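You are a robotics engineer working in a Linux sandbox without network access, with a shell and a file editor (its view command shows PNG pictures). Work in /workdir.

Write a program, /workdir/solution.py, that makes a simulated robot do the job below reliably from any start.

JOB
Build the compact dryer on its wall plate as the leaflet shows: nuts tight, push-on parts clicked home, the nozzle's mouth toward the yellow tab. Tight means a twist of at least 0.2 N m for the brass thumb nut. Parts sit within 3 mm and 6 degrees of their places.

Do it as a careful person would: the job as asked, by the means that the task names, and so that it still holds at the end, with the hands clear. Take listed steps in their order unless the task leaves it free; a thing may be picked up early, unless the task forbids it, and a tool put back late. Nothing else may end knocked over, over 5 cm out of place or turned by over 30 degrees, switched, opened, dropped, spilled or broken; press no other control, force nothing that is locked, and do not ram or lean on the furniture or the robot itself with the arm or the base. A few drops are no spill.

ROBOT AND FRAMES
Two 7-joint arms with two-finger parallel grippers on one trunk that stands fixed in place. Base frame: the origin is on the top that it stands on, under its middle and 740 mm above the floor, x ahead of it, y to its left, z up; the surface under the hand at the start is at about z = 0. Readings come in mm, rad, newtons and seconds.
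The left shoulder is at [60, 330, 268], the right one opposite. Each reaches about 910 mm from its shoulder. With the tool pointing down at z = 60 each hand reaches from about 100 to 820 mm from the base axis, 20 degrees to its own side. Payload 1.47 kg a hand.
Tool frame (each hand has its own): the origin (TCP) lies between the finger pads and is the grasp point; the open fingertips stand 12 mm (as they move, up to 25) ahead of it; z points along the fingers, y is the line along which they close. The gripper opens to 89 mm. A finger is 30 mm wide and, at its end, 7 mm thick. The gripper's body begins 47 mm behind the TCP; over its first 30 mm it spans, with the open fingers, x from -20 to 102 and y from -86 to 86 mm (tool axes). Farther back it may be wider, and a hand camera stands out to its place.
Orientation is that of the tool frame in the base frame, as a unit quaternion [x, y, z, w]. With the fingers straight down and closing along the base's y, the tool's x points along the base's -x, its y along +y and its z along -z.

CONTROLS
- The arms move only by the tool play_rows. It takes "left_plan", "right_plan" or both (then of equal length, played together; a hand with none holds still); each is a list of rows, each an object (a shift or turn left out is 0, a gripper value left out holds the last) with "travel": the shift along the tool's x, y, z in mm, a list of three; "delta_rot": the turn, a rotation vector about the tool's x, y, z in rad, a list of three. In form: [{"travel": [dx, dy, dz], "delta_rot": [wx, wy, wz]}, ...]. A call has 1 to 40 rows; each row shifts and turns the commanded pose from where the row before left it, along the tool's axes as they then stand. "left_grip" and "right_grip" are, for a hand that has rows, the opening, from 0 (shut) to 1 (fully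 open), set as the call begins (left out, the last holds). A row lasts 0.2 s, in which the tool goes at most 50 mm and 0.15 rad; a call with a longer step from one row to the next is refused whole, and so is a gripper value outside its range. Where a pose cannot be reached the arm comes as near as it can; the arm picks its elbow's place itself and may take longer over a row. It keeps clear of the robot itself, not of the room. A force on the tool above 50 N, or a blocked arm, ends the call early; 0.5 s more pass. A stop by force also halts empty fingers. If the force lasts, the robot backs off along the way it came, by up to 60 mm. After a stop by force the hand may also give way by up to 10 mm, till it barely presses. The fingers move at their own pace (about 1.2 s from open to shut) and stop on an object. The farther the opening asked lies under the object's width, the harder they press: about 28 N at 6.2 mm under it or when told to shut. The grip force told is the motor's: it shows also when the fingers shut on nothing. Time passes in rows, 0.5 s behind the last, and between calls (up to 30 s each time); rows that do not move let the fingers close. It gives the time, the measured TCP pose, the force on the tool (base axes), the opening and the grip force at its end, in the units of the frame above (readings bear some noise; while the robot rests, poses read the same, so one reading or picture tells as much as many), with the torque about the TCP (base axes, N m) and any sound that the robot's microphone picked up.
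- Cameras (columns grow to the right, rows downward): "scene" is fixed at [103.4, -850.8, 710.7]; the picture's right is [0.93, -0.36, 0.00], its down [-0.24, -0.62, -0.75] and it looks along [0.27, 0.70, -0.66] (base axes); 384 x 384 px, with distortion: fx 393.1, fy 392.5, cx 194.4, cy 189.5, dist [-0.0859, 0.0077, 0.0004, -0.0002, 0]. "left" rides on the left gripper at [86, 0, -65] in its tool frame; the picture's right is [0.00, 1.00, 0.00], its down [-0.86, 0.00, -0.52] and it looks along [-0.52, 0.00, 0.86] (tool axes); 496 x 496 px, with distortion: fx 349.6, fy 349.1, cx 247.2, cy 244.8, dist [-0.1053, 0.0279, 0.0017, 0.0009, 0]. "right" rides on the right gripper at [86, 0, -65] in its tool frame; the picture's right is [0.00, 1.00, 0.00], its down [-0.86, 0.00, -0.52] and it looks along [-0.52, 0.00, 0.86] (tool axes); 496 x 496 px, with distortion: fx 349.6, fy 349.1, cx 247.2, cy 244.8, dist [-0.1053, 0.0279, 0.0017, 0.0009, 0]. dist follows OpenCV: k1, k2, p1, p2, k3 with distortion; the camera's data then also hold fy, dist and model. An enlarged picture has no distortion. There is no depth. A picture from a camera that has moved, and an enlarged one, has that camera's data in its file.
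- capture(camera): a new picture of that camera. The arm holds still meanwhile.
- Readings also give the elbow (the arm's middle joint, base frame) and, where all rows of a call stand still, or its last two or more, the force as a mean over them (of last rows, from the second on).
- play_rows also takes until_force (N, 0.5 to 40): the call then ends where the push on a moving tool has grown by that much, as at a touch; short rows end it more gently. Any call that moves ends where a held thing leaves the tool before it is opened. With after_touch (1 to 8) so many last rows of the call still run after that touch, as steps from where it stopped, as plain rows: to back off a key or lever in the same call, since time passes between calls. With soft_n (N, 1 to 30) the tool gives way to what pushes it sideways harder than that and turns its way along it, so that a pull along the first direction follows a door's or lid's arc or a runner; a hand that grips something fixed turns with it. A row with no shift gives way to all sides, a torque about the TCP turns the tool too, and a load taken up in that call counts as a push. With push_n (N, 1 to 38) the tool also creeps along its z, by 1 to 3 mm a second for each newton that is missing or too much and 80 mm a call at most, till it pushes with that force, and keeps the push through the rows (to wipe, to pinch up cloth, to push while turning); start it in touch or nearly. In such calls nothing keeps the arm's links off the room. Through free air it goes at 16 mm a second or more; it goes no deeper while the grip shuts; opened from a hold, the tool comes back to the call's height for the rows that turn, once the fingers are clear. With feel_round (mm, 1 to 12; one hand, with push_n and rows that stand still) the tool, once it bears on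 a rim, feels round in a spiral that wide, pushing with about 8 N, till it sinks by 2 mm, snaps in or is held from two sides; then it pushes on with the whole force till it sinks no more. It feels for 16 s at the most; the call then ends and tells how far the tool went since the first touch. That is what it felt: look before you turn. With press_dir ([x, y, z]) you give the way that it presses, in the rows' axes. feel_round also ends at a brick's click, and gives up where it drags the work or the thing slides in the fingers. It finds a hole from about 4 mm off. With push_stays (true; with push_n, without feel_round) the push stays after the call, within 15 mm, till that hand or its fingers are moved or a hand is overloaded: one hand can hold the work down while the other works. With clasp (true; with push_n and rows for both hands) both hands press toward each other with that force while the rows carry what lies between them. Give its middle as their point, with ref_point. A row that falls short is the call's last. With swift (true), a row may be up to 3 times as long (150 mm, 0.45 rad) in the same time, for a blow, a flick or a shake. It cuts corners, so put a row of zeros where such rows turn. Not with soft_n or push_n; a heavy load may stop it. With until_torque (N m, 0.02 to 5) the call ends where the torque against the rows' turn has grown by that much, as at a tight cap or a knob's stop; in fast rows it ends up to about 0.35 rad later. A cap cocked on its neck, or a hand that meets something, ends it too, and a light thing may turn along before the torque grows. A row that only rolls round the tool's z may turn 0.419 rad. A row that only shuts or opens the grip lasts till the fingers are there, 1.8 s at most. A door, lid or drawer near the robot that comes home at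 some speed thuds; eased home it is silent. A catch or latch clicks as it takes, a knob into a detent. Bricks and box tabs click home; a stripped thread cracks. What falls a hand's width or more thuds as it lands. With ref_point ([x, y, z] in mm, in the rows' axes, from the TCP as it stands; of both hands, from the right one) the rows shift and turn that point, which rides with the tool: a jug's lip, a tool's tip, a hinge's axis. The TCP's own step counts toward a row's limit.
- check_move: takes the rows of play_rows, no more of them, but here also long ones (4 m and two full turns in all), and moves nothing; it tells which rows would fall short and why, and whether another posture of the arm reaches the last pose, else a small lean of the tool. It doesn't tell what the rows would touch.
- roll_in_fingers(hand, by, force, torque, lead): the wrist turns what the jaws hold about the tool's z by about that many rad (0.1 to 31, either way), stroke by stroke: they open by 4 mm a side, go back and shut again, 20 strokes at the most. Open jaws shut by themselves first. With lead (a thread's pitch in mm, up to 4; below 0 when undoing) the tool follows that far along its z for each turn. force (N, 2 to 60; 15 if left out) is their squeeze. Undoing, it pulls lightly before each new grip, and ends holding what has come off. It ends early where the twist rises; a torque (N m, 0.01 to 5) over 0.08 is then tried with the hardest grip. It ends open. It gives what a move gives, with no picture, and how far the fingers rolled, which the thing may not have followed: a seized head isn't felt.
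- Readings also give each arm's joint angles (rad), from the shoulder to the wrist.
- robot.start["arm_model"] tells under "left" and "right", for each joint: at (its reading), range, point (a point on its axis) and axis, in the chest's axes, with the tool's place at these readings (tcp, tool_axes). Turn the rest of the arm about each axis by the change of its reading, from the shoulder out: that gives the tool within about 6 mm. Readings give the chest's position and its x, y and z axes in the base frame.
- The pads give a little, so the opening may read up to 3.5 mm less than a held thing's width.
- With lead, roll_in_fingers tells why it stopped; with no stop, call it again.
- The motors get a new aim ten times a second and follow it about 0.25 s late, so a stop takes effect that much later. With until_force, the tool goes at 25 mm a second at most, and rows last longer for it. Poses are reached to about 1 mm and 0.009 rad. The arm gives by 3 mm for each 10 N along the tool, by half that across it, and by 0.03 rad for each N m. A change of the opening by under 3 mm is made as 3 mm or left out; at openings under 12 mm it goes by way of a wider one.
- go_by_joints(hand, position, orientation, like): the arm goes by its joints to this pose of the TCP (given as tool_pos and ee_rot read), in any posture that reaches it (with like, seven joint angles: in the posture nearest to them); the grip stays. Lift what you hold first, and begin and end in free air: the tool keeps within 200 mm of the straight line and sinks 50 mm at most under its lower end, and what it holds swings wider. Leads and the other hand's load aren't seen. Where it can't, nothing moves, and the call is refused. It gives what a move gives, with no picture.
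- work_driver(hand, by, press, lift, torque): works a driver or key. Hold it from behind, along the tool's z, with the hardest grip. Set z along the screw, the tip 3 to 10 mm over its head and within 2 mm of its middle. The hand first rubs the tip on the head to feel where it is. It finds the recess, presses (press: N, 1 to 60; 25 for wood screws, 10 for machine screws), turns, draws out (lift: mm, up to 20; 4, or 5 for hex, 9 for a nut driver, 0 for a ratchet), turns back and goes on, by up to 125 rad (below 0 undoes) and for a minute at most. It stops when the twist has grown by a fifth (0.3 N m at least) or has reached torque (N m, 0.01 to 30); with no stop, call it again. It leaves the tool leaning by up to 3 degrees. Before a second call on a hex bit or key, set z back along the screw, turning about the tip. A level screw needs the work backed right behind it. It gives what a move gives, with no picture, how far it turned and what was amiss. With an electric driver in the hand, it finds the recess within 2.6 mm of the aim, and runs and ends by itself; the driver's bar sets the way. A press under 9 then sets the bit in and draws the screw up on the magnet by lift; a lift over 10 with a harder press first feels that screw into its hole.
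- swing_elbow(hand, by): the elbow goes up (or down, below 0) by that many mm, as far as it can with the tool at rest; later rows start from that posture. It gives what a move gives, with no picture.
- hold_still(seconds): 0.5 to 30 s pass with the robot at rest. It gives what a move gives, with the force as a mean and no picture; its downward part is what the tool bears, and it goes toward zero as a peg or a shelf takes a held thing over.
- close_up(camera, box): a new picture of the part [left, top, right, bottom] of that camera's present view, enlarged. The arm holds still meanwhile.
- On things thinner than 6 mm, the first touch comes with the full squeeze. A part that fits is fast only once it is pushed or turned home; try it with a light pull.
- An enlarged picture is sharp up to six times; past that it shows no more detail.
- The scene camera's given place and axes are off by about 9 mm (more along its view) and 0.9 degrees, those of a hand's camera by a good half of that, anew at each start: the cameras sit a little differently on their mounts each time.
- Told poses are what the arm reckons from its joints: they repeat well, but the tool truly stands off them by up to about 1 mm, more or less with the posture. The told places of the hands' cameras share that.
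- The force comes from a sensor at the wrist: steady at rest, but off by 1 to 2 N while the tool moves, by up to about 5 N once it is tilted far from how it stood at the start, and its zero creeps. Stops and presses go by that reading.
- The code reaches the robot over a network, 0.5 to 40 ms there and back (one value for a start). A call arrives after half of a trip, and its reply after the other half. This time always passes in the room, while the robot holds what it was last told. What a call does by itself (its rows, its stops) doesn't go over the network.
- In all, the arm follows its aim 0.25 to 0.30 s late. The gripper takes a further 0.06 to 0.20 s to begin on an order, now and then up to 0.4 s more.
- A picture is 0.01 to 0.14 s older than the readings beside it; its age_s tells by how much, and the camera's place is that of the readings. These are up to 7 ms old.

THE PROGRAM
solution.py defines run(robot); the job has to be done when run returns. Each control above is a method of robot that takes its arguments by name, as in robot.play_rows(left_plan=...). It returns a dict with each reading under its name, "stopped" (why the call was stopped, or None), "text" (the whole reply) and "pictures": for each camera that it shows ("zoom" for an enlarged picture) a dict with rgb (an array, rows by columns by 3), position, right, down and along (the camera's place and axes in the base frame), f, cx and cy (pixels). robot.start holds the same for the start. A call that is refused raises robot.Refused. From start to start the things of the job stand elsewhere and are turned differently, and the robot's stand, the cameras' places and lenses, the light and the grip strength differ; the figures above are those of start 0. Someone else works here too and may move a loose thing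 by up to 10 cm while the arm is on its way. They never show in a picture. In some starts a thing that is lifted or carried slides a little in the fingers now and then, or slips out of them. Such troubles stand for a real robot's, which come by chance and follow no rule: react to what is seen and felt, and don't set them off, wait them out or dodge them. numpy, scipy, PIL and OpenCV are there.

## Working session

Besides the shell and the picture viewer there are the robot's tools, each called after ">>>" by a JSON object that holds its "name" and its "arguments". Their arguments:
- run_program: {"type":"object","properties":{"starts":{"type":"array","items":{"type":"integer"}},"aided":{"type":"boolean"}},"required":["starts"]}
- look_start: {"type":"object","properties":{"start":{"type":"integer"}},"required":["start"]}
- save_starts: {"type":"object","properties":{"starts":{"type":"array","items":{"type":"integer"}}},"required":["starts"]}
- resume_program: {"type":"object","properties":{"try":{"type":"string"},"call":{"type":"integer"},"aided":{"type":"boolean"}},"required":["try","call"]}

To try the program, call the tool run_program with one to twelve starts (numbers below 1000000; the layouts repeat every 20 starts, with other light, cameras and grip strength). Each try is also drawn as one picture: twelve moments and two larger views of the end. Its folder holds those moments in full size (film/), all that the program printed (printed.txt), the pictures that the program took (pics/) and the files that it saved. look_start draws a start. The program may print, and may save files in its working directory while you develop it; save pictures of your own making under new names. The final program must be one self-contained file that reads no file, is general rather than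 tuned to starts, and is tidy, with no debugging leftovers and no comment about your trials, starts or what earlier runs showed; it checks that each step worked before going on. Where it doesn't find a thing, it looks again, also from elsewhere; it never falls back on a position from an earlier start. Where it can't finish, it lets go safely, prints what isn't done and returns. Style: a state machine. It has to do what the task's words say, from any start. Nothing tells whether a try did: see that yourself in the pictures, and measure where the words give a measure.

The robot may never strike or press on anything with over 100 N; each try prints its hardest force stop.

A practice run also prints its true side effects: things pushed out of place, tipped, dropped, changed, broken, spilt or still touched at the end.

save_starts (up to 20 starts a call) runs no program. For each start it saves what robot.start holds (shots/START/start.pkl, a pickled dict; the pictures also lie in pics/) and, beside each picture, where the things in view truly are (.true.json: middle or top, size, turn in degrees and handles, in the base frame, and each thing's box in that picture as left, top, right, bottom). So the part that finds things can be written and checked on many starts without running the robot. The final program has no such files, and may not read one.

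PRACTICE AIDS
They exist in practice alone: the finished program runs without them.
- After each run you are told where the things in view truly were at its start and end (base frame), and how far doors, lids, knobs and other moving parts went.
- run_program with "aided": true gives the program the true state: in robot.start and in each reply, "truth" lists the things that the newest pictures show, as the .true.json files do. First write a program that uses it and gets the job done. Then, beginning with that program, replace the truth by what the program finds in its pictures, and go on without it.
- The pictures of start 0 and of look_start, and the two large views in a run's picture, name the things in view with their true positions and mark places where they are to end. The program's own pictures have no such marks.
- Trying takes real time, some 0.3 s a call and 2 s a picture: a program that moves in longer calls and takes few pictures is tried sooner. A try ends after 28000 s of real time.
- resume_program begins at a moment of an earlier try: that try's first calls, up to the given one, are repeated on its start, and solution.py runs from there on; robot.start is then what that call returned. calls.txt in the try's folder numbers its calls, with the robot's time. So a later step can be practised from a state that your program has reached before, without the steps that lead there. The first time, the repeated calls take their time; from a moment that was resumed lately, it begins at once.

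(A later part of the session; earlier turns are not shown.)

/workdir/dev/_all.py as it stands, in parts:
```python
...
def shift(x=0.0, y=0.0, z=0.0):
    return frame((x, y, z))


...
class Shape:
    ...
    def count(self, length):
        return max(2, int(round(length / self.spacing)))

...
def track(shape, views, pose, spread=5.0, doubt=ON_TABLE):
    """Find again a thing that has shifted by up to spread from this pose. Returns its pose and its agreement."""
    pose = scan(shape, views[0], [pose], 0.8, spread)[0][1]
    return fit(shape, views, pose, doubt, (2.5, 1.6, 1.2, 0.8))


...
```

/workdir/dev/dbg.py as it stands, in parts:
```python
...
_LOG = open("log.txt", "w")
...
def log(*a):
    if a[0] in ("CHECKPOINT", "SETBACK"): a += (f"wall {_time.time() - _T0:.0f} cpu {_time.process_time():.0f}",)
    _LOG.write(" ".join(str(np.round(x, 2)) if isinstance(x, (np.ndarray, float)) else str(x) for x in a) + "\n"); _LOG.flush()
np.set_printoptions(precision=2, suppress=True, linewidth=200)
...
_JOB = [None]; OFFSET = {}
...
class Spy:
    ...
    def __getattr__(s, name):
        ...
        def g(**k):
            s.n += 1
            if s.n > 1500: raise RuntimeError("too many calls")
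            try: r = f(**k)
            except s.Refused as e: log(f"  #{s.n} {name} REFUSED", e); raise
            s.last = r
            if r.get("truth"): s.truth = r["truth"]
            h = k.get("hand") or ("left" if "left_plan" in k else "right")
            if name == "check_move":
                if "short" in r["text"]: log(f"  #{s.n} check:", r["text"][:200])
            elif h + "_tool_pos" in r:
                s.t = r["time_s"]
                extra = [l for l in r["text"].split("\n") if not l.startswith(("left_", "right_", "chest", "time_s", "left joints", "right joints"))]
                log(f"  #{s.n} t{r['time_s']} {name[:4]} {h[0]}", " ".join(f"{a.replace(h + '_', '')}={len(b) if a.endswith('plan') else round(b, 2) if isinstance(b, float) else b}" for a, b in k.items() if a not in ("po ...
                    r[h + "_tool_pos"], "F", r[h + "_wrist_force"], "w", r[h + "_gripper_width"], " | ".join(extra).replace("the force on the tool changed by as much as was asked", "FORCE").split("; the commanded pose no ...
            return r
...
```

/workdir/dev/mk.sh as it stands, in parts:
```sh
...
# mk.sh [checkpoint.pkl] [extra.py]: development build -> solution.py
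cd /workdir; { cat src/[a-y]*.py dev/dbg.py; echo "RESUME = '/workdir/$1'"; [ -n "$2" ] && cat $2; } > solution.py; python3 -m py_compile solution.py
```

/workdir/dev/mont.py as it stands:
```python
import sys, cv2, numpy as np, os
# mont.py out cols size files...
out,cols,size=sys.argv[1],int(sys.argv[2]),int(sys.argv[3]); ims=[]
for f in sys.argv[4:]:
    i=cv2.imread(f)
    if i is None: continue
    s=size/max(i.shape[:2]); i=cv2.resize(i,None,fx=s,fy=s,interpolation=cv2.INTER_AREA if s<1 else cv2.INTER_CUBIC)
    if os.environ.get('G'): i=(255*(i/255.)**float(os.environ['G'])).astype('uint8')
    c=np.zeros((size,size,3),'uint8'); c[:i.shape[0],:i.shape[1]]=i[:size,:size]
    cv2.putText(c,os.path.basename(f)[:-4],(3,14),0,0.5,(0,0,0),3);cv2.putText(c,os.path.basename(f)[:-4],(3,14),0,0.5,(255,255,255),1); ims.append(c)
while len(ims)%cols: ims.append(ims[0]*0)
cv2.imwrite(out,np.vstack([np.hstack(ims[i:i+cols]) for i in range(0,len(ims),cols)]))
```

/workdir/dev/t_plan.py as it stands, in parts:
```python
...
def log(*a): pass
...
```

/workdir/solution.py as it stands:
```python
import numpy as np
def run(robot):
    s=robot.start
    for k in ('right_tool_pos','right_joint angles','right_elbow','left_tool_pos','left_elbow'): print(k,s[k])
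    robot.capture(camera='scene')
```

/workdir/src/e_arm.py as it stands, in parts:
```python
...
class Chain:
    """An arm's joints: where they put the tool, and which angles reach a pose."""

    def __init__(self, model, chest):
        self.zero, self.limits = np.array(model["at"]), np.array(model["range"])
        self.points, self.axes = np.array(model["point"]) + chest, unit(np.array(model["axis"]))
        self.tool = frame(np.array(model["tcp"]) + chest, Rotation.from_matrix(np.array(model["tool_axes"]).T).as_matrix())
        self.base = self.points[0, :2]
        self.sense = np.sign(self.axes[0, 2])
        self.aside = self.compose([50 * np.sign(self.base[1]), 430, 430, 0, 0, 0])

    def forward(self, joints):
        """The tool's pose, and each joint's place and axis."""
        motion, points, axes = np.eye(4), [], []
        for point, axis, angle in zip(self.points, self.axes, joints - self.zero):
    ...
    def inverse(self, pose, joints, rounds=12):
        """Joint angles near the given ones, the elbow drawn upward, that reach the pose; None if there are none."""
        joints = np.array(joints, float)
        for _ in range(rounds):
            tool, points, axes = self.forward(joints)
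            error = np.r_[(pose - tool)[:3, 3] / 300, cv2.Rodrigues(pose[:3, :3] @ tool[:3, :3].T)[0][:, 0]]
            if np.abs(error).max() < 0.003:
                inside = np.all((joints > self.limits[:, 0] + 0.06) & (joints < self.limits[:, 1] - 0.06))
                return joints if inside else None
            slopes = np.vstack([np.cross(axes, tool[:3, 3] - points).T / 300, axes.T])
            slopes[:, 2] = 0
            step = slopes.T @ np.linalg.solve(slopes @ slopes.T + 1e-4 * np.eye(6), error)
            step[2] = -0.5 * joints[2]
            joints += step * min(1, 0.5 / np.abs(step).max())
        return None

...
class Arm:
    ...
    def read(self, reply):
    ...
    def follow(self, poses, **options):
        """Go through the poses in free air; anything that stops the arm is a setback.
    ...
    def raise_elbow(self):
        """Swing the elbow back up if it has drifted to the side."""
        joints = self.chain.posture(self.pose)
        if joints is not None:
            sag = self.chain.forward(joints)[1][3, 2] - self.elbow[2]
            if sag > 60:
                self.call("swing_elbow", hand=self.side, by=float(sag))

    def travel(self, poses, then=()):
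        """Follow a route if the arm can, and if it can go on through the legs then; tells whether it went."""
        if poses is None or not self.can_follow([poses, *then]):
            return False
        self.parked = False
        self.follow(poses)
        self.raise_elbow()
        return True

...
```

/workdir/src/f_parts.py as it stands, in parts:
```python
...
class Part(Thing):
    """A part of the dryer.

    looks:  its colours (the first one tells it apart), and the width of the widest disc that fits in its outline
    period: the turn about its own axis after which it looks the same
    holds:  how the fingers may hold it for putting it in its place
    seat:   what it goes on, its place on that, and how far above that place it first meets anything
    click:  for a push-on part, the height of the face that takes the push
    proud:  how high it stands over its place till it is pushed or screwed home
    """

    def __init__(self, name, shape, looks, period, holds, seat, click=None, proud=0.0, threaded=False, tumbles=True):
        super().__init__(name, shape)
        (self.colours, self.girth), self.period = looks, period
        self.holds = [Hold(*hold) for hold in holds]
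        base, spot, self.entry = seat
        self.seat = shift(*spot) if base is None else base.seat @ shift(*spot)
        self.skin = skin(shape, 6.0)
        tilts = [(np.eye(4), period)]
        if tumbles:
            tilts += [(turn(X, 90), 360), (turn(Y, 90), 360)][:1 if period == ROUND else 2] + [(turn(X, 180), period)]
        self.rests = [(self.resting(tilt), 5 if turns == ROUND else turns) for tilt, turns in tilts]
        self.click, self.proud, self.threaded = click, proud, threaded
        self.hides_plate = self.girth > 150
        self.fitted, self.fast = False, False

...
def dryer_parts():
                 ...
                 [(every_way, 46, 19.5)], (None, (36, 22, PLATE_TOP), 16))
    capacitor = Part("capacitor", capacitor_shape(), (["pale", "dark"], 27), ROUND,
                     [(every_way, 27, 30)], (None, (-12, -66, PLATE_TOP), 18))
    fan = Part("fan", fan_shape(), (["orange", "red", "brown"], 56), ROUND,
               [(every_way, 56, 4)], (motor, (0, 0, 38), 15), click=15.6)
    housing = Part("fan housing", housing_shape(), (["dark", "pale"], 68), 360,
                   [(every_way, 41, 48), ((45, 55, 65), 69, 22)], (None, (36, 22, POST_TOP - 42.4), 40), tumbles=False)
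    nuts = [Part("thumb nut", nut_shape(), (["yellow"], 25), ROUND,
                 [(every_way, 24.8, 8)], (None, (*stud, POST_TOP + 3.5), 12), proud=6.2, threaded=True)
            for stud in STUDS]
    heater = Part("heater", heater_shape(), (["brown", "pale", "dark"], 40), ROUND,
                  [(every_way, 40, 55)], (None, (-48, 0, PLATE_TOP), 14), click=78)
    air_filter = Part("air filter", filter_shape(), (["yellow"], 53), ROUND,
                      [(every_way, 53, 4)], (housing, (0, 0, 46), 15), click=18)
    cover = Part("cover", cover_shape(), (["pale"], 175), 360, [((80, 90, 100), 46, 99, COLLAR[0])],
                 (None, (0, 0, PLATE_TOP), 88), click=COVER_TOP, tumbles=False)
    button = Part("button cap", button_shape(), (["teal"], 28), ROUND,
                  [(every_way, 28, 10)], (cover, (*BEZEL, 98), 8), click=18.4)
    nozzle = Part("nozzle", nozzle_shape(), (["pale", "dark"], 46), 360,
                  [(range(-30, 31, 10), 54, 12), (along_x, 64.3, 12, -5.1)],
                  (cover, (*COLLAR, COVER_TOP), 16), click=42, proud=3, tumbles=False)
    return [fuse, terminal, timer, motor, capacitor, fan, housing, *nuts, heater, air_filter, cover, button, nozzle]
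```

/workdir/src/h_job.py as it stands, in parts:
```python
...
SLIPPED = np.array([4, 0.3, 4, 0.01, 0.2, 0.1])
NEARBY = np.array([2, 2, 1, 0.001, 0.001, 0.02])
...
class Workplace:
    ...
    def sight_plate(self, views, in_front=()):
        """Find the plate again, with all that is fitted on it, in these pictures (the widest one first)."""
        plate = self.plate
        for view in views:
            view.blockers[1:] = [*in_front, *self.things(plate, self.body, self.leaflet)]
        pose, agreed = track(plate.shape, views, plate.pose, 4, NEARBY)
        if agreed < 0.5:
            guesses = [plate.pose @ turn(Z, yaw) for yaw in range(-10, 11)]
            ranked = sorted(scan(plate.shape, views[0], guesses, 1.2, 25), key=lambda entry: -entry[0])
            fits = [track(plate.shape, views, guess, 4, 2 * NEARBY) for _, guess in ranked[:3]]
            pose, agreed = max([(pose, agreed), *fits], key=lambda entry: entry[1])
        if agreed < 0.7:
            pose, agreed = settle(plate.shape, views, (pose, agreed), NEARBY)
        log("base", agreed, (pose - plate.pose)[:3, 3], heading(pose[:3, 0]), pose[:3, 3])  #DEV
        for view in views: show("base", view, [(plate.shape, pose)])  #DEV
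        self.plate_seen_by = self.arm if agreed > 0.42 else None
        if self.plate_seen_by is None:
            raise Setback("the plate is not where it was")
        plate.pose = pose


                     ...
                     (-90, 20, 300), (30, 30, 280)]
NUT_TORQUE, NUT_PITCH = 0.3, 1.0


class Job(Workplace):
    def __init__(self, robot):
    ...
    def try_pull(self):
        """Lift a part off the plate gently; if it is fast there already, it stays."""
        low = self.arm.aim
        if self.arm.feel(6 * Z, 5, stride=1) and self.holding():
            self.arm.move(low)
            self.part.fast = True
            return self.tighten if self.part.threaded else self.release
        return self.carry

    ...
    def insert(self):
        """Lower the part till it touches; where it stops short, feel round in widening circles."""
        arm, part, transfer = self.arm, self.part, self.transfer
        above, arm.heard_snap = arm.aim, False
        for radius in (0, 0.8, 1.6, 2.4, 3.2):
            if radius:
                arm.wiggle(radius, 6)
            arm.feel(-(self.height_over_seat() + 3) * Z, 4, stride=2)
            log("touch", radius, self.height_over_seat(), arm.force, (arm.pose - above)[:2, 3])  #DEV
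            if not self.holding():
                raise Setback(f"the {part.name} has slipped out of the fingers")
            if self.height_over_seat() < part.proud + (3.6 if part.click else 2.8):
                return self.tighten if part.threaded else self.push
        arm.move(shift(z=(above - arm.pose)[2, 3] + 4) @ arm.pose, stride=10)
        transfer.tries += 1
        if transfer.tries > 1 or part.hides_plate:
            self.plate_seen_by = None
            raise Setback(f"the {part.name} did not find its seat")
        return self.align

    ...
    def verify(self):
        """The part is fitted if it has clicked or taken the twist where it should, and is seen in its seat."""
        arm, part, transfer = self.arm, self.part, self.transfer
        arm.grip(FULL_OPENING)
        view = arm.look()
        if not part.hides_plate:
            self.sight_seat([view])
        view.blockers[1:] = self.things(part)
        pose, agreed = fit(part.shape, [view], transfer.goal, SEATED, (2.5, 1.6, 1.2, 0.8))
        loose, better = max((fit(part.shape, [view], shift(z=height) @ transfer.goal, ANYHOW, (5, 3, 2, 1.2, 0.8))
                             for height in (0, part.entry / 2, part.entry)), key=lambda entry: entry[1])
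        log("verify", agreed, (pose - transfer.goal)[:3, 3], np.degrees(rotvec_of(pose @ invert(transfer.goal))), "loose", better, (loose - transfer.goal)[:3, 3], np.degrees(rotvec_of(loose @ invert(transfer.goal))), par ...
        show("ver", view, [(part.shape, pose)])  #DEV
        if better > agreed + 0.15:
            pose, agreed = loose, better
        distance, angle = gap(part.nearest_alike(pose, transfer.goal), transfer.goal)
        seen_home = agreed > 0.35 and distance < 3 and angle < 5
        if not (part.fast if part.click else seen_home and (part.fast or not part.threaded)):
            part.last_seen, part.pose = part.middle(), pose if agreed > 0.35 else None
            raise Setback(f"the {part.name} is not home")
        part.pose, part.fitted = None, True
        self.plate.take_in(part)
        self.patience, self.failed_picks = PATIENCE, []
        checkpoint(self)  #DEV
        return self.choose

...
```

```bash
cd /workdir && python3 - <<'E'
def sub(f,a,b):
    s=open(f).read(); assert s.count(a)==1,(f,a); open(f,'w').write(s.replace(a,b))
f='src/f_parts.py'
sub(f,'''    proud:  how high it stands over its place till it is pushed or screwed home
''','''    thread: for a nut, how far it has to run down its stud
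''')
sub(f,'click=None, proud=0.0, threaded=False, tumbles=True):','click=None, thread=0.0, tumbles=True):')
sub(f,'self.click, self.proud, self.threaded = click, proud, threaded','self.click, self.thread = click, thread')
sub(f,'12), proud=6.2, threaded=True)\n            for stud','12), thread=6.2) for stud')
sub(f,'click=42, proud=3, tumbles','click=42, tumbles')
f='src/h_job.py'
sub(f,'self.part.threaded else','self.part.thread else')
sub(f,'''< part.proud + (3.6 if part.click else 2.8):
                return self.tighten if part.threaded else''','''< part.thread + (CATCH if part.click and radius else 2.8):
                return self.tighten if part.thread else''')
sub(f,'(part.fast or not part.threaded)','(part.fast or not part.thread)')
sub(f,'NUT_TORQUE, NUT_PITCH = 0.3, 1.0\n','NUT_TORQUE, NUT_PITCH = 0.3, 1.0\n# A push-on part that is this near to its place is in its socket, resting on the catch.\nCATCH = 6.5\n')
sub(f,'''        pose, agreed = track(plate.shape, views, plate.pose, 4, NEARBY)
''','''        plate.pose = shift(z=-plate.pose[2, 3]) @ plate.pose
        pose, agreed = track(plate.shape, views, plate.pose, 4, NEARBY)
''')
f='src/e_arm.py'
sub(f,'''    """An arm's joints: where they put the tool, and which angles reach a pose."""

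''','''    """An arm's joints: where they put the tool, and which angles reach a pose."""

    # How far (rad) each joint stays from its limits; nearer to them, the robot would swing its elbow down.
    SPARE = np.array([0.2, 0.2, 0.2, 0.06, 0.4, 0.3, 0.4])

''')
sub(f,'''np.all((joints > self.limits[:, 0] + 0.06) & (joints < self.limits[:, 1] - 0.06))''','''np.all((joints > self.limits[:, 0] + self.SPARE) & (joints < self.limits[:, 1] - self.SPARE))''')
sub(f,'''        self.follow(poses)
        self.raise_elbow()
''','''        for leg in np.array_split(poses, len(poses) // 15 + 1):
            self.follow(list(leg))
            self.raise_elbow()
''')
f='dev/dbg.py'
sub(f,'''r[h + "_gripper_width"], " | "''','''r[h + "_gripper_width"], f"e{r[h + '_elbow'][2]:.0f}" + (" J" + str(np.round(r[h + "_joint angles"], 1)) if abs(r[h + "_joint angles"][2]) > 0.7 else ""), " | "''')
sub(f,'''    _LOG.write(''','''    if a[0] == "SETBACK" and _JOB[0].arm.robot.truth and _JOB[0].part:
        key = _JOB[0].part.name.split()[-1]
        a += tuple(f"TRUE {t['centre']} {[v for k, v in t.items() if 'yaw' in k or 'turn' in k]}" for t in _JOB[0].arm.robot.truth if t["name"].endswith(key) and "centre" in t)
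    _LOG.write(''')
E
grep -n "_JOB = " dev/dbg.py; for s in 2 3; do (python3 dev/t_plan.py $s 0 1 2 3 4 5 6 7 8 9 > /tmp/p1.txt &  python3 dev/t_plan.py $s 10 11 12 13 14 15 16 17 18 19 > /tmp/p2.txt; wait); cat /tmp/p1.txt /tmp/p2.txt | sed 's/([0-9]*)//g' | grep "FAIL\|LOOP\|\[\| [0-9][0-9]s \|:[lr][lr][lr]"; done; dev/mk.sh
cat > dev/sum.sh <<'E'
#!/bin/bash
# sum.sh NNN: the events of each try of a run
for d in /workdir/runs/$1_*/; do echo "== $(basename $d)"; grep "SETBACK\|SLIPPED\|left the tool\|leant\|REFUSED\|swin\|moved?\|^missing\|blocked\|Traceback" $d/log.txt | cut -c1-${W:-170} | head -${N:-25}; grep -c CHECKPOINT $d/log.txt; done
E
chmod +x dev/sum.sh
```

```text
27:_JOB = [None]; OFFSET = {}
0 2 10s fuse:rlR term:rL time:lR moto:L capa:R fan:L hous:R nut:rR nut:lR heat:lR filt:R cove:L butt:R nozz:rL
3 2 12s fuse:lR term:rrL time:rlR moto:R capa:R fan:rR hous:R nut:lR nut:lR heat:llR filt:L cove:L butt:L nozz:R
15 2 10s fuse:lL term:llR time:lR moto:R capa:L fan:lR hous:R nut:R nut:L heat:rL filt:L cove:L butt:L nozz:lL
17 2 8s fuse:llL term:l[moto]FAIL@[ 87. -66.   8.] time:llR moto:L capa:L fan:lL hous:R nut:R nut:lL heat:lL filt:R cove:L butt:R nozz:L
18 2 8s fuse:rR term:rL time:R moto:L capa:FAIL@[88.  6. 26.] fan:rL hous:R nut:lR nut:R heat:llR filt:R cove:L butt:L nozz:lL
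0 3 10s fuse:lrL term:rL time:lR moto:L capa:R fan:L hous:R nut:rR nut:lR heat:llR filt:R cove:L butt:R nozz:rL
4 3 11s fuse:lrlR term:rlR time:lR moto:R capa:lL fan:R hous:R nut:R nut:L heat:llL filt:R cove:L butt:R nozz:lL
10 3 10s fuse:lR term:rrL time:rlR moto:L capa:L fan:R hous:R nut:R nut:L heat:llL filt:R cove:L butt:lL nozz:lL
12 3 10s fuse:lrR term:rrR time:rR moto:R capa:R fan:L hous:R nut:rR nut:R heat:rL filt:R cove:L butt:L nozz:rR
15 3 11s fuse:lrrL term:llR time:lR moto:R capa:L fan:lR hous:R nut:R nut:L heat:rlL filt:L cove:L butt:L nozz:lL
18 3 7s fuse:lR term:rL time:R moto:L capa:FAIL@[88.  6. 26.] fan:rL hous:R nut:lR nut:R heat:lL filt:R cove:L butt:L nozz:lL
```

>>> {"name": "run_program", "arguments": {"starts": [37,22,23,24]}}

```text
start 37: the program ran to its end; ended at 316 s after 257 calls; force stops 0; side effects: none; picture: runs/023_start37/film.png
truly, at the start (base frame, mm): white capacitor middle [452.0, 52.0, 26.0], turned 157.0 degrees; black fan housing middle [397.0, -189.0, 30.0], turned -99.0 degrees; blue timer middle [368.0, -60.0, 14.0], turned -141.0 degrees; green terminal block middle [87.0, -66.0, 8.0], turned -142.0 degrees; red fuse carrier middle [166.0, 411.0, 7.0], turned 16.0 degrees; orange fan middle [167.0, -253.0, 11.0], turned -137.0 degrees; yellow air filter middle [479.0, -346.0, 9.0], turned -22.0 degrees; brown heater middle [411.0, 320.0, 20.0], turned -128.0 degrees; white dryer cover middle [404.0, 508.0, 56.0], turned 177.0 degrees; air nozzle middle [301.0, 300.0, 21.0], turned 79.0 degrees; dryer leaflet middle [589.0, 40.0, 133.0], turned -90.0 degrees; dryer wall plate middle [307.0, 90.0, 41.0], turned -90.0 degrees
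truly, at the end (base frame, mm): white capacitor middle [452.0, 52.0, 26.0], turned 157.0 degrees; fan motor middle [67.0, -171.0, 27.0], turned -142.0 degrees; black fan housing middle [397.0, -189.0, 30.0], turned -99.0 degrees; blue timer middle [369.0, -61.0, 21.0], turned -141.0 degrees; green terminal block middle [255.0, 31.0, 18.0], turned -90.0 degrees; red fuse carrier middle [265.0, 152.0, 20.0], turned 90.0 degrees; orange fan middle [167.0, -253.0, 11.0], turned -137.0 degrees; brass thumb nut middle [144.0, 76.0, 10.0], turned 101.0 degrees; brass thumb nut middle [84.0, -247.0, 10.0], turned -34.0 degrees; yellow air filter middle [479.0, -346.0, 9.0], turned -22.0 degrees; brown heater middle [411.0, 320.0, 20.0], turned -128.0 degrees; white dryer cover middle [404.0, 508.0, 56.0], turned 177.0 degrees; air nozzle middle [301.0, 300.0, 21.0], turned 79.0 degrees; teal button cap middle [164.0, 162.0, 10.0], turned -5.0 degrees; dryer wall plate middle [307.0, 90.0, 41.0], turned -90.0 degrees; dryer leaflet middle [589.0, 40.0, 133.0], turned -90.0 degrees
Not fitted: timer, motor, capacitor, fan, fan housing, thumb nut, thumb nut, heater, air filter, cover, button cap, nozzle (the left arm did not get there: it fell short).

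start 22: the program ran to its end; ended at 1207 s after 593 calls; force stops 0; side effects: none; picture: runs/023_start22/film.png
truly, at the start (base frame, mm): white capacitor middle [511.0, 184.0, 26.0], turned -77.0 degrees; fan motor middle [424.0, -439.0, 27.0], turned -150.0 degrees; black fan housing middle [473.0, -244.0, 30.0], turned 88.0 degrees; blue timer middle [454.0, -125.0, 14.0], turned -93.0 degrees; green terminal block middle [236.0, -229.0, 8.0], turned 67.0 degrees; red fuse carrier middle [186.0, 235.0, 7.0], turned 7.0 degrees; orange fan middle [77.0, -154.0, 11.0], turned -49.0 degrees; brass thumb nut middle [499.0, 49.0, 10.0], turned 143.0 degrees; brass thumb nut middle [500.0, -341.0, 10.0], turned -91.0 degrees; yellow air filter middle [356.0, -208.0, 9.0], turned 71.0 degrees; brown heater middle [432.0, 261.0, 39.0], turned -81.0 degrees; white dryer cover middle [480.0, 430.0, 56.0], turned 126.0 degrees; air nozzle middle [258.0, 437.0, 21.0], turned 157.0 degrees; teal button cap middle [325.0, 179.0, 10.0], turned -92.0 degrees; dryer leaflet middle [641.0, -31.0, 133.0], turned -90.0 degrees; dryer wall plate middle [357.0, 40.0, 41.0], turned -90.0 degrees
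truly, at the end (base frame, mm): white dryer cover middle [365.0, 41.0, 60.0], turned -90.0 degrees; air nozzle middle [312.0, 41.0, 122.0], turned -93.0 degrees; teal button cap middle [317.0, 99.0, 111.0], turned -121.0 degrees; blue valve knob middle [330.0, 609.0, 8.0], turned -90.0 degrees; orange flow limiter middle [255.0, 590.0, 9.0], turned -90.0 degrees
The dryer is built.

start 23: the program ran to its end; ended at 884 s after 579 calls; force stops 0; side effects: none; picture: runs/023_start23/film.png
truly, at the start (base frame, mm): white capacitor middle [463.0, 4.0, 26.0], turned -5.0 degrees; fan motor middle [484.0, -474.0, 27.0], turned -146.0 degrees; black fan housing middle [398.0, -322.0, 30.0], turned -84.0 degrees; blue timer middle [108.0, -9.0, 14.0], turned -86.0 degrees; green terminal block middle [393.0, -493.0, 8.0], turned -43.0 degrees; red fuse carrier middle [311.0, 139.0, 7.0], turned 127.0 degrees; orange fan middle [212.0, -339.0, 11.0], turned -167.0 degrees; brass thumb nut middle [91.0, -187.0, 10.0], turned 179.0 degrees; brass thumb nut middle [74.0, -109.0, 10.0], turned 7.0 degrees; yellow air filter middle [268.0, -199.0, 9.0], turned 32.0 degrees; brown heater middle [280.0, 388.0, 20.0], turned -85.0 degrees; white dryer cover middle [447.0, 320.0, 56.0], turned -5.0 degrees; air nozzle middle [142.0, 99.0, 21.0], turned -79.0 degrees; teal button cap middle [401.0, 173.0, 10.0], turned 16.0 degrees; dryer wall plate middle [307.0, -10.0, 41.0], turned -90.0 degrees; dryer leaflet middle [589.0, -60.0, 133.0], turned -90.0 degrees
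truly, at the end (base frame, mm): white capacitor middle [304.0, -76.0, 30.0], turned -122.0 degrees; fan motor middle [351.0, 12.0, 31.0], turned -85.0 degrees; black fan housing middle [341.0, 13.0, 54.0], turned -90.0 degrees; blue timer middle [363.0, -78.0, 25.0], turned -90.0 degrees; green terminal block middle [255.0, -70.0, 18.0], turned 91.0 degrees; red fuse carrier middle [265.0, 52.0, 20.0], turned -90.0 degrees; orange fan middle [351.0, 12.0, 53.0], turned -46.0 degrees; brass thumb nut middle [91.0, -187.0, 10.0], turned 179.0 degrees; brass thumb nut middle [74.0, -109.0, 10.0], turned 7.0 degrees; yellow air filter middle [268.0, -199.0, 9.0], turned 32.0 degrees; brown heater middle [280.0, 388.0, 20.0], turned -85.0 degrees; white dryer cover middle [447.0, 321.0, 56.0], turned -5.0 degrees; air nozzle middle [142.0, 99.0, 21.0], turned -79.0 degrees; teal button cap middle [401.0, 173.0, 10.0], turned 16.0 degrees; white valve head middle [365.0, 590.0, 26.0], turned -90.0 degrees
Not fitted: fan housing, thumb nut, thumb nut, heater, air filter, cover, button cap, nozzle (the fan housing is not home).

start 24: the program ran to its end; ended at 916 s after 599 calls; force stops 0; side effects: none; picture: runs/023_start24/film.png
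truly, at the start (base frame, mm): white capacitor middle [185.0, -217.0, 26.0], turned -143.0 degrees; fan motor middle [158.0, 31.0, 27.0], turned 1.0 degrees; black fan housing middle [425.0, -208.0, 30.0], turned 4.0 degrees; blue timer middle [483.0, -56.0, 14.0], turned -81.0 degrees; green terminal block middle [237.0, -62.0, 8.0], turned -157.0 degrees; red fuse carrier middle [559.0, 444.0, 7.0], turned 130.0 degrees; orange fan middle [298.0, -161.0, 11.0], turned -27.0 degrees; brass thumb nut middle [380.0, -76.0, 10.0], turned -41.0 degrees; brass thumb nut middle [169.0, -102.0, 10.0], turned 30.0 degrees; yellow air filter middle [524.0, -310.0, 9.0], turned -67.0 degrees; brown heater middle [502.0, 205.0, 20.0], turned 177.0 degrees; white dryer cover middle [397.0, 353.0, 56.0], turned -87.0 degrees; air nozzle middle [203.0, 378.0, 21.0], turned 142.0 degrees; teal button cap middle [247.0, 254.0, 10.0], turned -22.0 degrees; dryer wall plate middle [357.0, 90.0, 41.0], turned -90.0 degrees; dryer leaflet middle [645.0, 63.0, 133.0], turned -90.0 degrees
truly, at the end (base frame, mm): white capacitor middle [353.0, 24.0, 30.0], turned -77.0 degrees; black fan housing middle [391.0, 112.0, 53.0], turned -89.0 degrees; blue timer middle [413.0, 22.0, 25.0], turned -90.0 degrees; green terminal block middle [305.0, 30.0, 18.0], turned -90.0 degrees; red fuse carrier middle [315.0, 152.0, 20.0], turned 90.0 degrees; orange fan middle [402.0, 112.0, 53.0], turned -2.0 degrees; brass thumb nut middle [380.0, -76.0, 10.0], turned -41.0 degrees; brass thumb nut middle [189.0, -99.0, 10.0], turned -103.0 degrees; yellow air filter middle [524.0, -310.0, 9.0], turned -67.0 degrees; brown heater middle [502.0, 205.0, 20.0], turned 177.0 degrees; white dryer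 cover middle [397.0, 353.0, 56.0], turned -87.0 degrees; air nozzle middle [203.0, 378.0, 21.0], turned 142.0 degrees; teal button cap middle [247.0, 254.0, 10.0], turned -22.0 degrees; white valve head middle [415.0, 640.0, 26.0], turned -90.0 degrees; orange flow limiter middle [255.0, 640.0, 9.0], turned -90.0 degrees; green flow limiter middle [255.0, 690.0, 9.0], turned -90.0 degrees
Not fitted: thumb nut, thumb nut, heater, air filter, cover, button cap, nozzle (the fingers did not close on the thumb nut).
```

```bash
cd /workdir; cp solution.py dev/sol_023.py; N=9 dev/sum.sh 023; grep -n "SETBACK" runs/023_start37/log.txt | head -3
```

```text
== 023_start22
  #47 t69.1 swin r by=96.75 [335.9, 39.3, 201.9] F [0.0, 0.1, 0.2] w 88.8 e551 J[-0.3  0.2  1.2  2.  -0.1  1.2 -2.2] 
  #61 t88.3 swin r by=68.27 [305.0, -185.3, 420.2] F [0.7, -0.4, -0.3] w 88.8 e452 
missing []
SLIPPED
SLIPPED
SETBACK the nozzle is not where it was wall 795 cpu 73
15
== 023_start23
  #48 t72.5 swin r by=80.79 [277.3, -6.3, 202.8] F [0.0, 0.4, -0.2] w 88.8 e563 J[-1.5  0.2  2.4  2.3 -0.   1.1 -2.2] 
missing []
SETBACK the fingers met something on their way down wall 84 cpu 21
  #178 t257.6 play l plan=11 [403.6, -203.6, 91.1] F [-0.4, 0.2, -1.6] w 20.0 e456 stopped in row 9 (left hand): the held thing left the tool; the commanded pose is now t
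SETBACK the left arm did not get there: stopped in row 9 (left hand): the held thing left the tool; the commanded pose is now the measured one wall 166 cpu 29
SETBACK the fan housing is not home wall 387 cpu 58
SETBACK the fan housing is not home wall 413 cpu 60
SETBACK the fan housing is not home wall 445 cpu 65
SETBACK the fan housing is not home wall 470 cpu 69
7
== 023_start24
  #48 t71.5 swin r by=72.66 [340.2, 91.9, 202.7] F [-0.2, 0.5, 0.4] w 88.8 e538 J[ 0.3  0.3  0.7  1.8 -0.1  1.2 -2.2] 
missing []
SETBACK the fan is not where it was wall 280 cpu 40
SETBACK the fan housing is not home wall 352 cpu 49
SETBACK the fan housing is not home wall 384 cpu 55
SETBACK the fan housing is not home wall 410 cpu 57
  #452 t679.5 play l plan=13 [287.8, -49.9, 109.0] F [-0.6, 0.2, 0.3] w 12.7 e555 stopped in row 8 (left hand): the held thing left the tool; the commanded pose is now th
SETBACK the left arm did not get there: stopped in row 8 (left hand): the held thing left the tool; the commanded pose is now the measured one wall 443 cpu 59
SETBACK the thumb nut is not where it was wall 464 cpu 63
8
== 023_start37
  #48 t70.3 swin r by=100.57 [289.2, 88.0, 202.7] F [0.0, 0.1, -0.2] w 88.8 e547 J[ 0.   0.2  1.1  2.  -0.1  1.2 -2.2] 
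missing []
SETBACK the fuse carrier is not where it was wall 93 cpu 27
  #98 t130.4 swin l by=99.45 [178.4, 378.3, 420.1] F [0.3, 0.1, 0.1] w 88.8 e471 
  #104 t137.5 swin l by=228.27 [195.6, 500.5, 92.1] F [0.5, -0.1, -0.3] w 88.8 e552 
SLIPPED
  #138 t190.2 swin l by=64.32 [279.9, -80.3, 104.8] F [0.0, 0.2, -0.2] w 42.0 e544 J[-1.2 -0.2  2.3  2.2  0.3  0.8 -0.2] 
  #182 t248.2 swin l by=76.2 [239.6, -140.2, 92.4] F [0.2, -0.1, -0.4] w 32.0 e539 J[-1.2 -0.3  2.4  2.3  0.4  0.5 -0.3] 
SETBACK the left arm did not get there: it fell short wall 205 cpu 38
3
148:SETBACK the fuse carrier is not where it was wall 93 cpu 27
421:SETBACK the left arm did not get there: it fell short wall 205 cpu 38
428:SETBACK the left arm did not get there: it fell short wall 206 cpu 38
```

```bash
cd /workdir && sed -n 405,432p runs/023_start37/log.txt | grep -v "^  ov" | cut -c1-220; echo; grep -n "transfer fan housing" runs/023_start23/log.txt | head -2; n=$(grep -n "transfer fan housing" runs/023_start23/log.txt | head -1 | cut -d: -f1); sed -n "$n,+110p" runs/023_start23/log.txt | grep -v "^STATE\|^  miss" | awk '!(/^  #/ && !/heard|stopped|roll|REFUSED|check|push_n/)' | cut -c1-180 | tail -n +8 | head -44
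```

```text
  miss [ 0.64 -0.36  1.05] [-0.06  0.14  0.34]
  #217 t291.7 play l plan=9 [354.6, -72.8, 45.0] F [0.2, -0.7, -0.3] w 36.0 e454 
  miss [-0.58 -0.72  1.41] [-0.17 -0.12  0.09]
STATE set_down timer
hold firm 0.84 [-0.28  0.09  0.46] [ 0.01 -0.06 -0.26]
hold loose 0.86 [-0.53  0.09  0.79] [ 0.08  0.03 -0.31]
  #219 t292.6 play l plan=1 [354.7, -73.0, 35.5] F [0.2, -0.3, -0.5] w 36.0 e449 
  miss [-0.27 -0.79  0.43] [ 0.04  0.05 -0.19]
  #220 t294.3 play l plan=10 until_force=2.5 [355.8, -72.5, 30.3] F [0.2, -0.6, 0.1] w 36.0 e446 stopped in row 6 (left hand): FORCE
  #221 t295.9 play l plan=2 grip=0.58 [355.7, -72.5, 30.3] F [0.0, -0.4, -0.1] w 52.0 e446 
  #222 t297.0 play l plan=3 [315.2, -106.2, 67.4] F [0.2, -0.1, -0.3] w 52.0 e449 
  miss [ 0.72  0.15 -0.05] [-0.03  0.1   0.02]
STATE survey timer
STATE choose timer
  #224 t298.0 play l plan=13 [314.5, -106.1, 74.4] F [-0.1, -0.2, -0.3] w 52.0 e453 left hand out of reach, approached as far as the arm can: row 1 (row 1: the arm would meet the other arm; short by 12.0 mm and 0.0 rad)
SETBACK the left arm did not get there: it fell short wall 205 cpu 38
STATE recover timer
STATE back_off timer
  #225 t298.7 play l plan=3 [314.5, -106.3, 74.5] F [0.0, -0.3, -0.2] w 52.0 e452 left hand out of reach, approached as far as the arm can: row 1 (row 1: the arm would meet the other arm; short by 22.0 mm and 0.0 rad)
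STATE survey timer
STATE choose timer
  #227 t299.7 play l plan=13 [314.5, -106.2, 74.5] F [-0.1, -0.4, -0.2] w 52.0 e452 left hand out of reach, approached as far as the arm can: row 1 (row 1: the arm would meet the other arm; short by 12.0 mm and 0.0 rad)
SETBACK the left arm did not get there: it fell short wall 206 cpu 38
STATE recover timer
STATE back_off timer
  #228 t300.4 play l plan=3 [314.5, -106.2, 74.5] F [0.2, -0.4, -0.3] w 52.0 e452 left hand out of reach, approached as far as the arm can: row 1 (row 1: the arm would meet the other arm; short by 22.0 mm and 0.0 rad)
STATE survey timer

744:transfer fan housing right True 41 67 pick [  1.7  348.65  71.65  49.36   0.     0.  ] put [ 49.66 449.79  96.36  -4.57  -0.     0.  ] [351.3   12.59  24.68]
801:transfer fan housing left True 41 67 pick [-47.64 429.94  96.26   2.62   0.06  -0.06] put [-47.45 430.66  96.49   2.49  -0.    -0.  ] [351.41  12.5   24.81]
hold loose 0.71 [-0.12 -0.26 -0.21] [ 0.04 -0.04 -0.41]
  ov075
base 0.69 [ 0.06 -0.02  0.78] 0.04 [315.39  -9.54   0.78]
  ov076
  ov077
  #392 t586.7 play r plan=24 until_force=4 [352.7, 12.3, 96.1] F [0.0, 0.7, 0.3] w 39.6 e548 J[ 0.   0.2  0.8  2.3 -0.2  0.7  0.2] stopped in row 24 (right hand): FORCE
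touch 0 -0.34 [0.  0.7 0.3] [ 0.96 -0.56]
  #393 t588.2 play r plan=6 until_force=10 [352.7, 12.4, 96.1] F [-0.2, 0.4, 0.1] w 39.6 e548 J[ 0.   0.2  0.8  2.3 -0.2  0.7  0.2] stopped in row 4 (right hand): FORCE
pushed -0.34 [-0.2  0.4  0.1]
base 0.68 [ 0.05 -0.04  0.62] 0.04 [315.45  -9.57   0.62]
  ov078
verify 0.35 [ 1.3  -0.81 -0.96] [-0.05 -1.51  0.05] loose 0.62 [ 4.59 -0.29  0.04] [ 0.14 -4.93 -0.06] False
  ov079
SETBACK the fan housing is not home wall 387 cpu 58
transfer fan housing left True 41 67 pick [-47.64 429.94  96.26   2.62   0.06  -0.06] put [-47.45 430.66  96.49   2.49  -0.    -0.  ] [351.41  12.5   24.81]
shows fan housing 0.72 0.97 [342.15  11.78  54.37] 1.0
  ov080
inspect 0.88 0.19
grasp off 0.76 [0.27 0.06 0.16]
hold firm 0.76 [-0.36 -0.55 -0.14] [ 0.07  0.06 -0.31]
hold loose 0.77 [-0.34 -0.57 -0.21] [ 0.1   0.03 -0.32]
  ov081
base 0.75 [ 0.07 -0.71  1.03] -0.07 [315.52 -10.28   1.03]
  ov082
  ov083
  #417 t626.6 play l plan=25 until_force=4 [351.7, 11.2, 97.3] F [-0.3, -0.6, 0.5] w 39.6 e556 stopped in row 25 (left hand): FORCE
touch 0 0.5 [-0.3 -0.6  0.5] [ 0.37 -0.41]
  #418 t628.3 play l plan=7 until_force=10 [351.5, 11.2, 97.1] F [-0.7, -0.3, 1.3] w 39.6 e556 stopped in row 6 (left hand): FORCE
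pushed 0.3 [-0.7 -0.3  1.3]
base 0.76 [-0.    0.02  0.93] -0.09 [315.52 -10.26   0.93]
  ov084
verify 0.46 [ 1.97 -0.08  0.04] [-0.08 -2.54  0.47] loose 0.72 [ 4.17 -0.01  0.47] [ 0.06 -5.1   0.39] False
  ov085
SETBACK the fan housing is not home wall 413 cpu 60
```

```bash
cd /workdir && n=$(grep -n "#452 " runs/023_start24/log.txt | cut -d: -f1); sed -n "$((n-22)),+150p" runs/023_start24/log.txt | grep -v "^STATE\|^  miss\|inspect ev" | awk '!(/^  #/ && !/heard|stopped|roll|REFUSED|check|push_n|grip/)' | cut -c1-150 | head -70; n=$(grep -n "#178 " runs/023_start23/log.txt | cut -d: -f1); sed -n "$((n-14)),+50p" runs/023_start23/log.txt | grep -v "^STATE\|^  miss\|inspect ev\|^  ov" | cut -c1-150 | head -24
```

```text
transfer thumb nut left True 24.8 50.8 pick [-75.8  447.67  32.98  -5.56  -0.     0.  ] put [-38.54 436.67 103.87 -36.37  -0.    -0.  ] [401.52  57.91
shows thumb nut 0.87 0.9 [ 169.94 -101.66    9.9 ] 1.0
  ov094
inspect 2.24 0.0
  #447 t673.1 play l plan=1 grip=0.57 [170.9, -102.2, 74.6] F [-0.6, 0.1, 0.2] w 50.9 e545 
grasp off 0.87 [-1.03  0.97 -0.51]
  #450 t677.5 play l plan=2 grip=0.14 [171.2, -102.7, 33.5] F [-0.2, 0.6, 0.2] w 24.5 e531 
  #452 t679.5 play l plan=13 [287.8, -49.9, 109.0] F [-0.6, 0.2, 0.3] w 12.7 e555 stopped in row 8 (left hand): the held thing left the tool; the comm
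SETBACK the left arm did not get there: stopped in row 8 (left hand): the held thing left the tool; the commanded pose is now the measured one wall 44
  #453 t680.5 play l plan=2 grip=0.14 [287.9, -49.9, 109.0] F [-0.6, 0.2, 0.3] w 12.7 e555 
  #454 t682.1 play l plan=2 grip=0.57 [287.9, -49.9, 109.0] F [-0.7, 0.4, 0.4] w 50.9 e555 
shows thumb nut 0.39 0.75 [248.26 -52.41  12.4 ] -0.0
  ov095
shows thumb nut 0.39 0.77 [248.8  -49.55  12.4 ] -0.0
  ov096
  #468 check: left hand would fall short: row 11, 12, 13, 14, 15 (row 11: the arm would meet the other arm; short by 18.0 mm and 0.07 rad; another pos
transfer thumb nut right False 24.8 50.8 pick [ 56.03 338.05  27.98  -2.77   0.    -0.  ] put [ 68.82 332.36  27.98   0.    -0.    -0.  ] [183.58 -10.
shows thumb nut 0.42 0.91 [243.77 -56.33  12.41] 0.0
  ov097
inspect 28.23 180.0
transfer thumb nut right False 24.8 50.8 pick [ 55.75 349.22  32.07  -5.79   0.06   0.61] put [ 22.85 442.51  29.61  90.2    0.96   0.  ] [ 460. -140.
shows thumb nut 0.43 0.6 [253.44 -44.05  12.39] 0.0
  ov098
SETBACK the thumb nut is not where it was wall 464 cpu 63
shows thumb nut 0.44 0.94 [245.83 -54.03  12.4 ] 0.0
  ov099
transfer thumb nut left False 24.8 50.8 pick [-65.75 442.43  32.06 -36.6    0.36   0.49] put [-71.88 446.74  29.61 -91.81  -0.96   0.03] [ 180. -100. 
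shows thumb nut 0.43 0.6 [243.74 -57.97   9.9 ] -1.0
  ov100
SETBACK the thumb nut is not where it was wall 475 cpu 65
shows thumb nut 0.45 0.94 [247.01 -55.02  12.4 ] -0.0
  ov101
transfer thumb nut right False 24.8 50.8 pick [ 59.05 336.83  32.06  75.73  -0.59   0.15] put [ 22.85 444.09  29.61  94.79   0.96   0.08] [ 460. -140.
shows thumb nut 0.52 0.85 [248.39 -54.31  12.39] -0.0
  ov102
inspect 8.45 42.55
transfer thumb nut left False 19.8 45.8 pick [-63.88 428.13  28.12 -28.79   0.     0.  ] put [-71.07 370.13  28.13  40.    -0.    -0.  ] [185.11 -11.5
shows thumb nut 0.48 0.7 [245.68 -55.51   9.9 ] -1.0
  ov103
inspect 14.63 90.0
transfer thumb nut left False 24.8 50.8 pick [-64.21 445.23  32.06   1.54  -0.02   0.61] put [-61.86 486.2   29.61   1.2    0.02  -0.96] [ 295.24 -109
shows thumb nut 0.47 0.88 [244.33 -52.81  12.4 ] 0.0
  ov104
inspect 14.83 99.14
transfer terminal block left False 32.0 44.0 pick [ -57.15  636.96   31.59 -102.98    0.6    -0.14] put [-57.16 622.2   29.28  39.56   0.61  -0.74] [ 
shows terminal block 0.88 0.85 [ 420.27 -201.08    8.07] -0.0
inspect 0.94 0.72
  #173 t251.1 play l plan=1 grip=0.49 [384.4, -214.5, 63.9] F [-0.2, 0.2, -1.5] w 44.8 e422 
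  #174 t253.7 play l plan=10 until_force=6 [406.5, -206.3, 30.9] F [0.0, 0.2, -1.4] w 44.8 e407 
grasp off 0.9 [ 0.35  0.14 -2.49]
  #176 t255.4 play l plan=2 grip=0.22 [406.2, -206.4, 31.1] F [0.0, 0.5, -0.8] w 32.0 e408 
  #178 t257.6 play l plan=11 [403.6, -203.6, 91.1] F [-0.4, 0.2, -1.6] w 20.0 e456 stopped in row 9 (left hand): the held thing left the tool; the com
SETBACK the left arm did not get there: stopped in row 9 (left hand): the held thing left the tool; the commanded pose is now the measured one wall 16
  #179 t258.6 play l plan=2 grip=0.22 [403.6, -203.6, 91.2] F [-0.5, 0.2, -1.5] w 20.0 e456 
  #180 t260.0 play l plan=2 grip=0.49 [403.6, -203.6, 91.1] F [-0.4, -0.1, -1.8] w 44.0 e456 
  #181 t261.2 play l plan=3 [364.5, -209.3, 142.5] F [0.0, 0.2, -1.6] w 44.0 e480 
  #183 t264.5 play l plan=12 [539.9, 19.3, 232.8] F [0.4, 0.4, -1.1] w 44.0 e534 
  #184 t267.3 play l plan=11 [581.0, 281.5, 297.9] F [0.6, 0.4, -0.5] w 44.0 e556 
  #185 t270.1 play l plan=11 [500.4, 510.9, 363.4] F [0.2, 0.2, -0.1] w 44.0 e563 
  #186 t272.8 play l plan=11 [335.7, 659.2, 429.9] F [0.0, -0.3, -0.1] w 44.0 e565 
  #188 t275.2 play r plan=9 [431.6, -429.2, 424.6] F [0.3, 1.1, 0.0] w 44.0 e549 
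  #189 t277.6 play r plan=9 [380.4, -215.8, 419.6] F [0.3, 0.6, -0.2] w 44.0 e484 
shows terminal block 0.82 0.99 [ 429.44 -193.46    8.  ] -0.0
  #193 t281.0 play r plan=9 [432.6, -431.3, 425.4] F [0.2, 0.5, -0.1] w 44.0 e549 
  #194 t283.4 play r plan=9 [337.3, -659.4, 431.3] F [-0.3, 0.2, 0.2] w 44.0 e565 
  #196 t286.7 play l plan=13 [529.7, 479.0, 374.9] F [0.9, -0.3, 0.3] w 44.0 e555 
  #197 t289.9 play l plan=13 [598.8, 188.2, 321.9] F [1.0, 0.8, 0.4] w 44.0 e523 
  #198 t292.9 play l plan=12 [499.5, -102.4, 272.7] F [0.7, 0.3, -0.8] w 44.0 e461 
```

```bash
cd /workdir && python3 dev/mont.py pics/a.png 4 330 runs/023_start24/ov/{095,097,098,100,102,103,104,106}*.jpg
```

```text
(no output)
```

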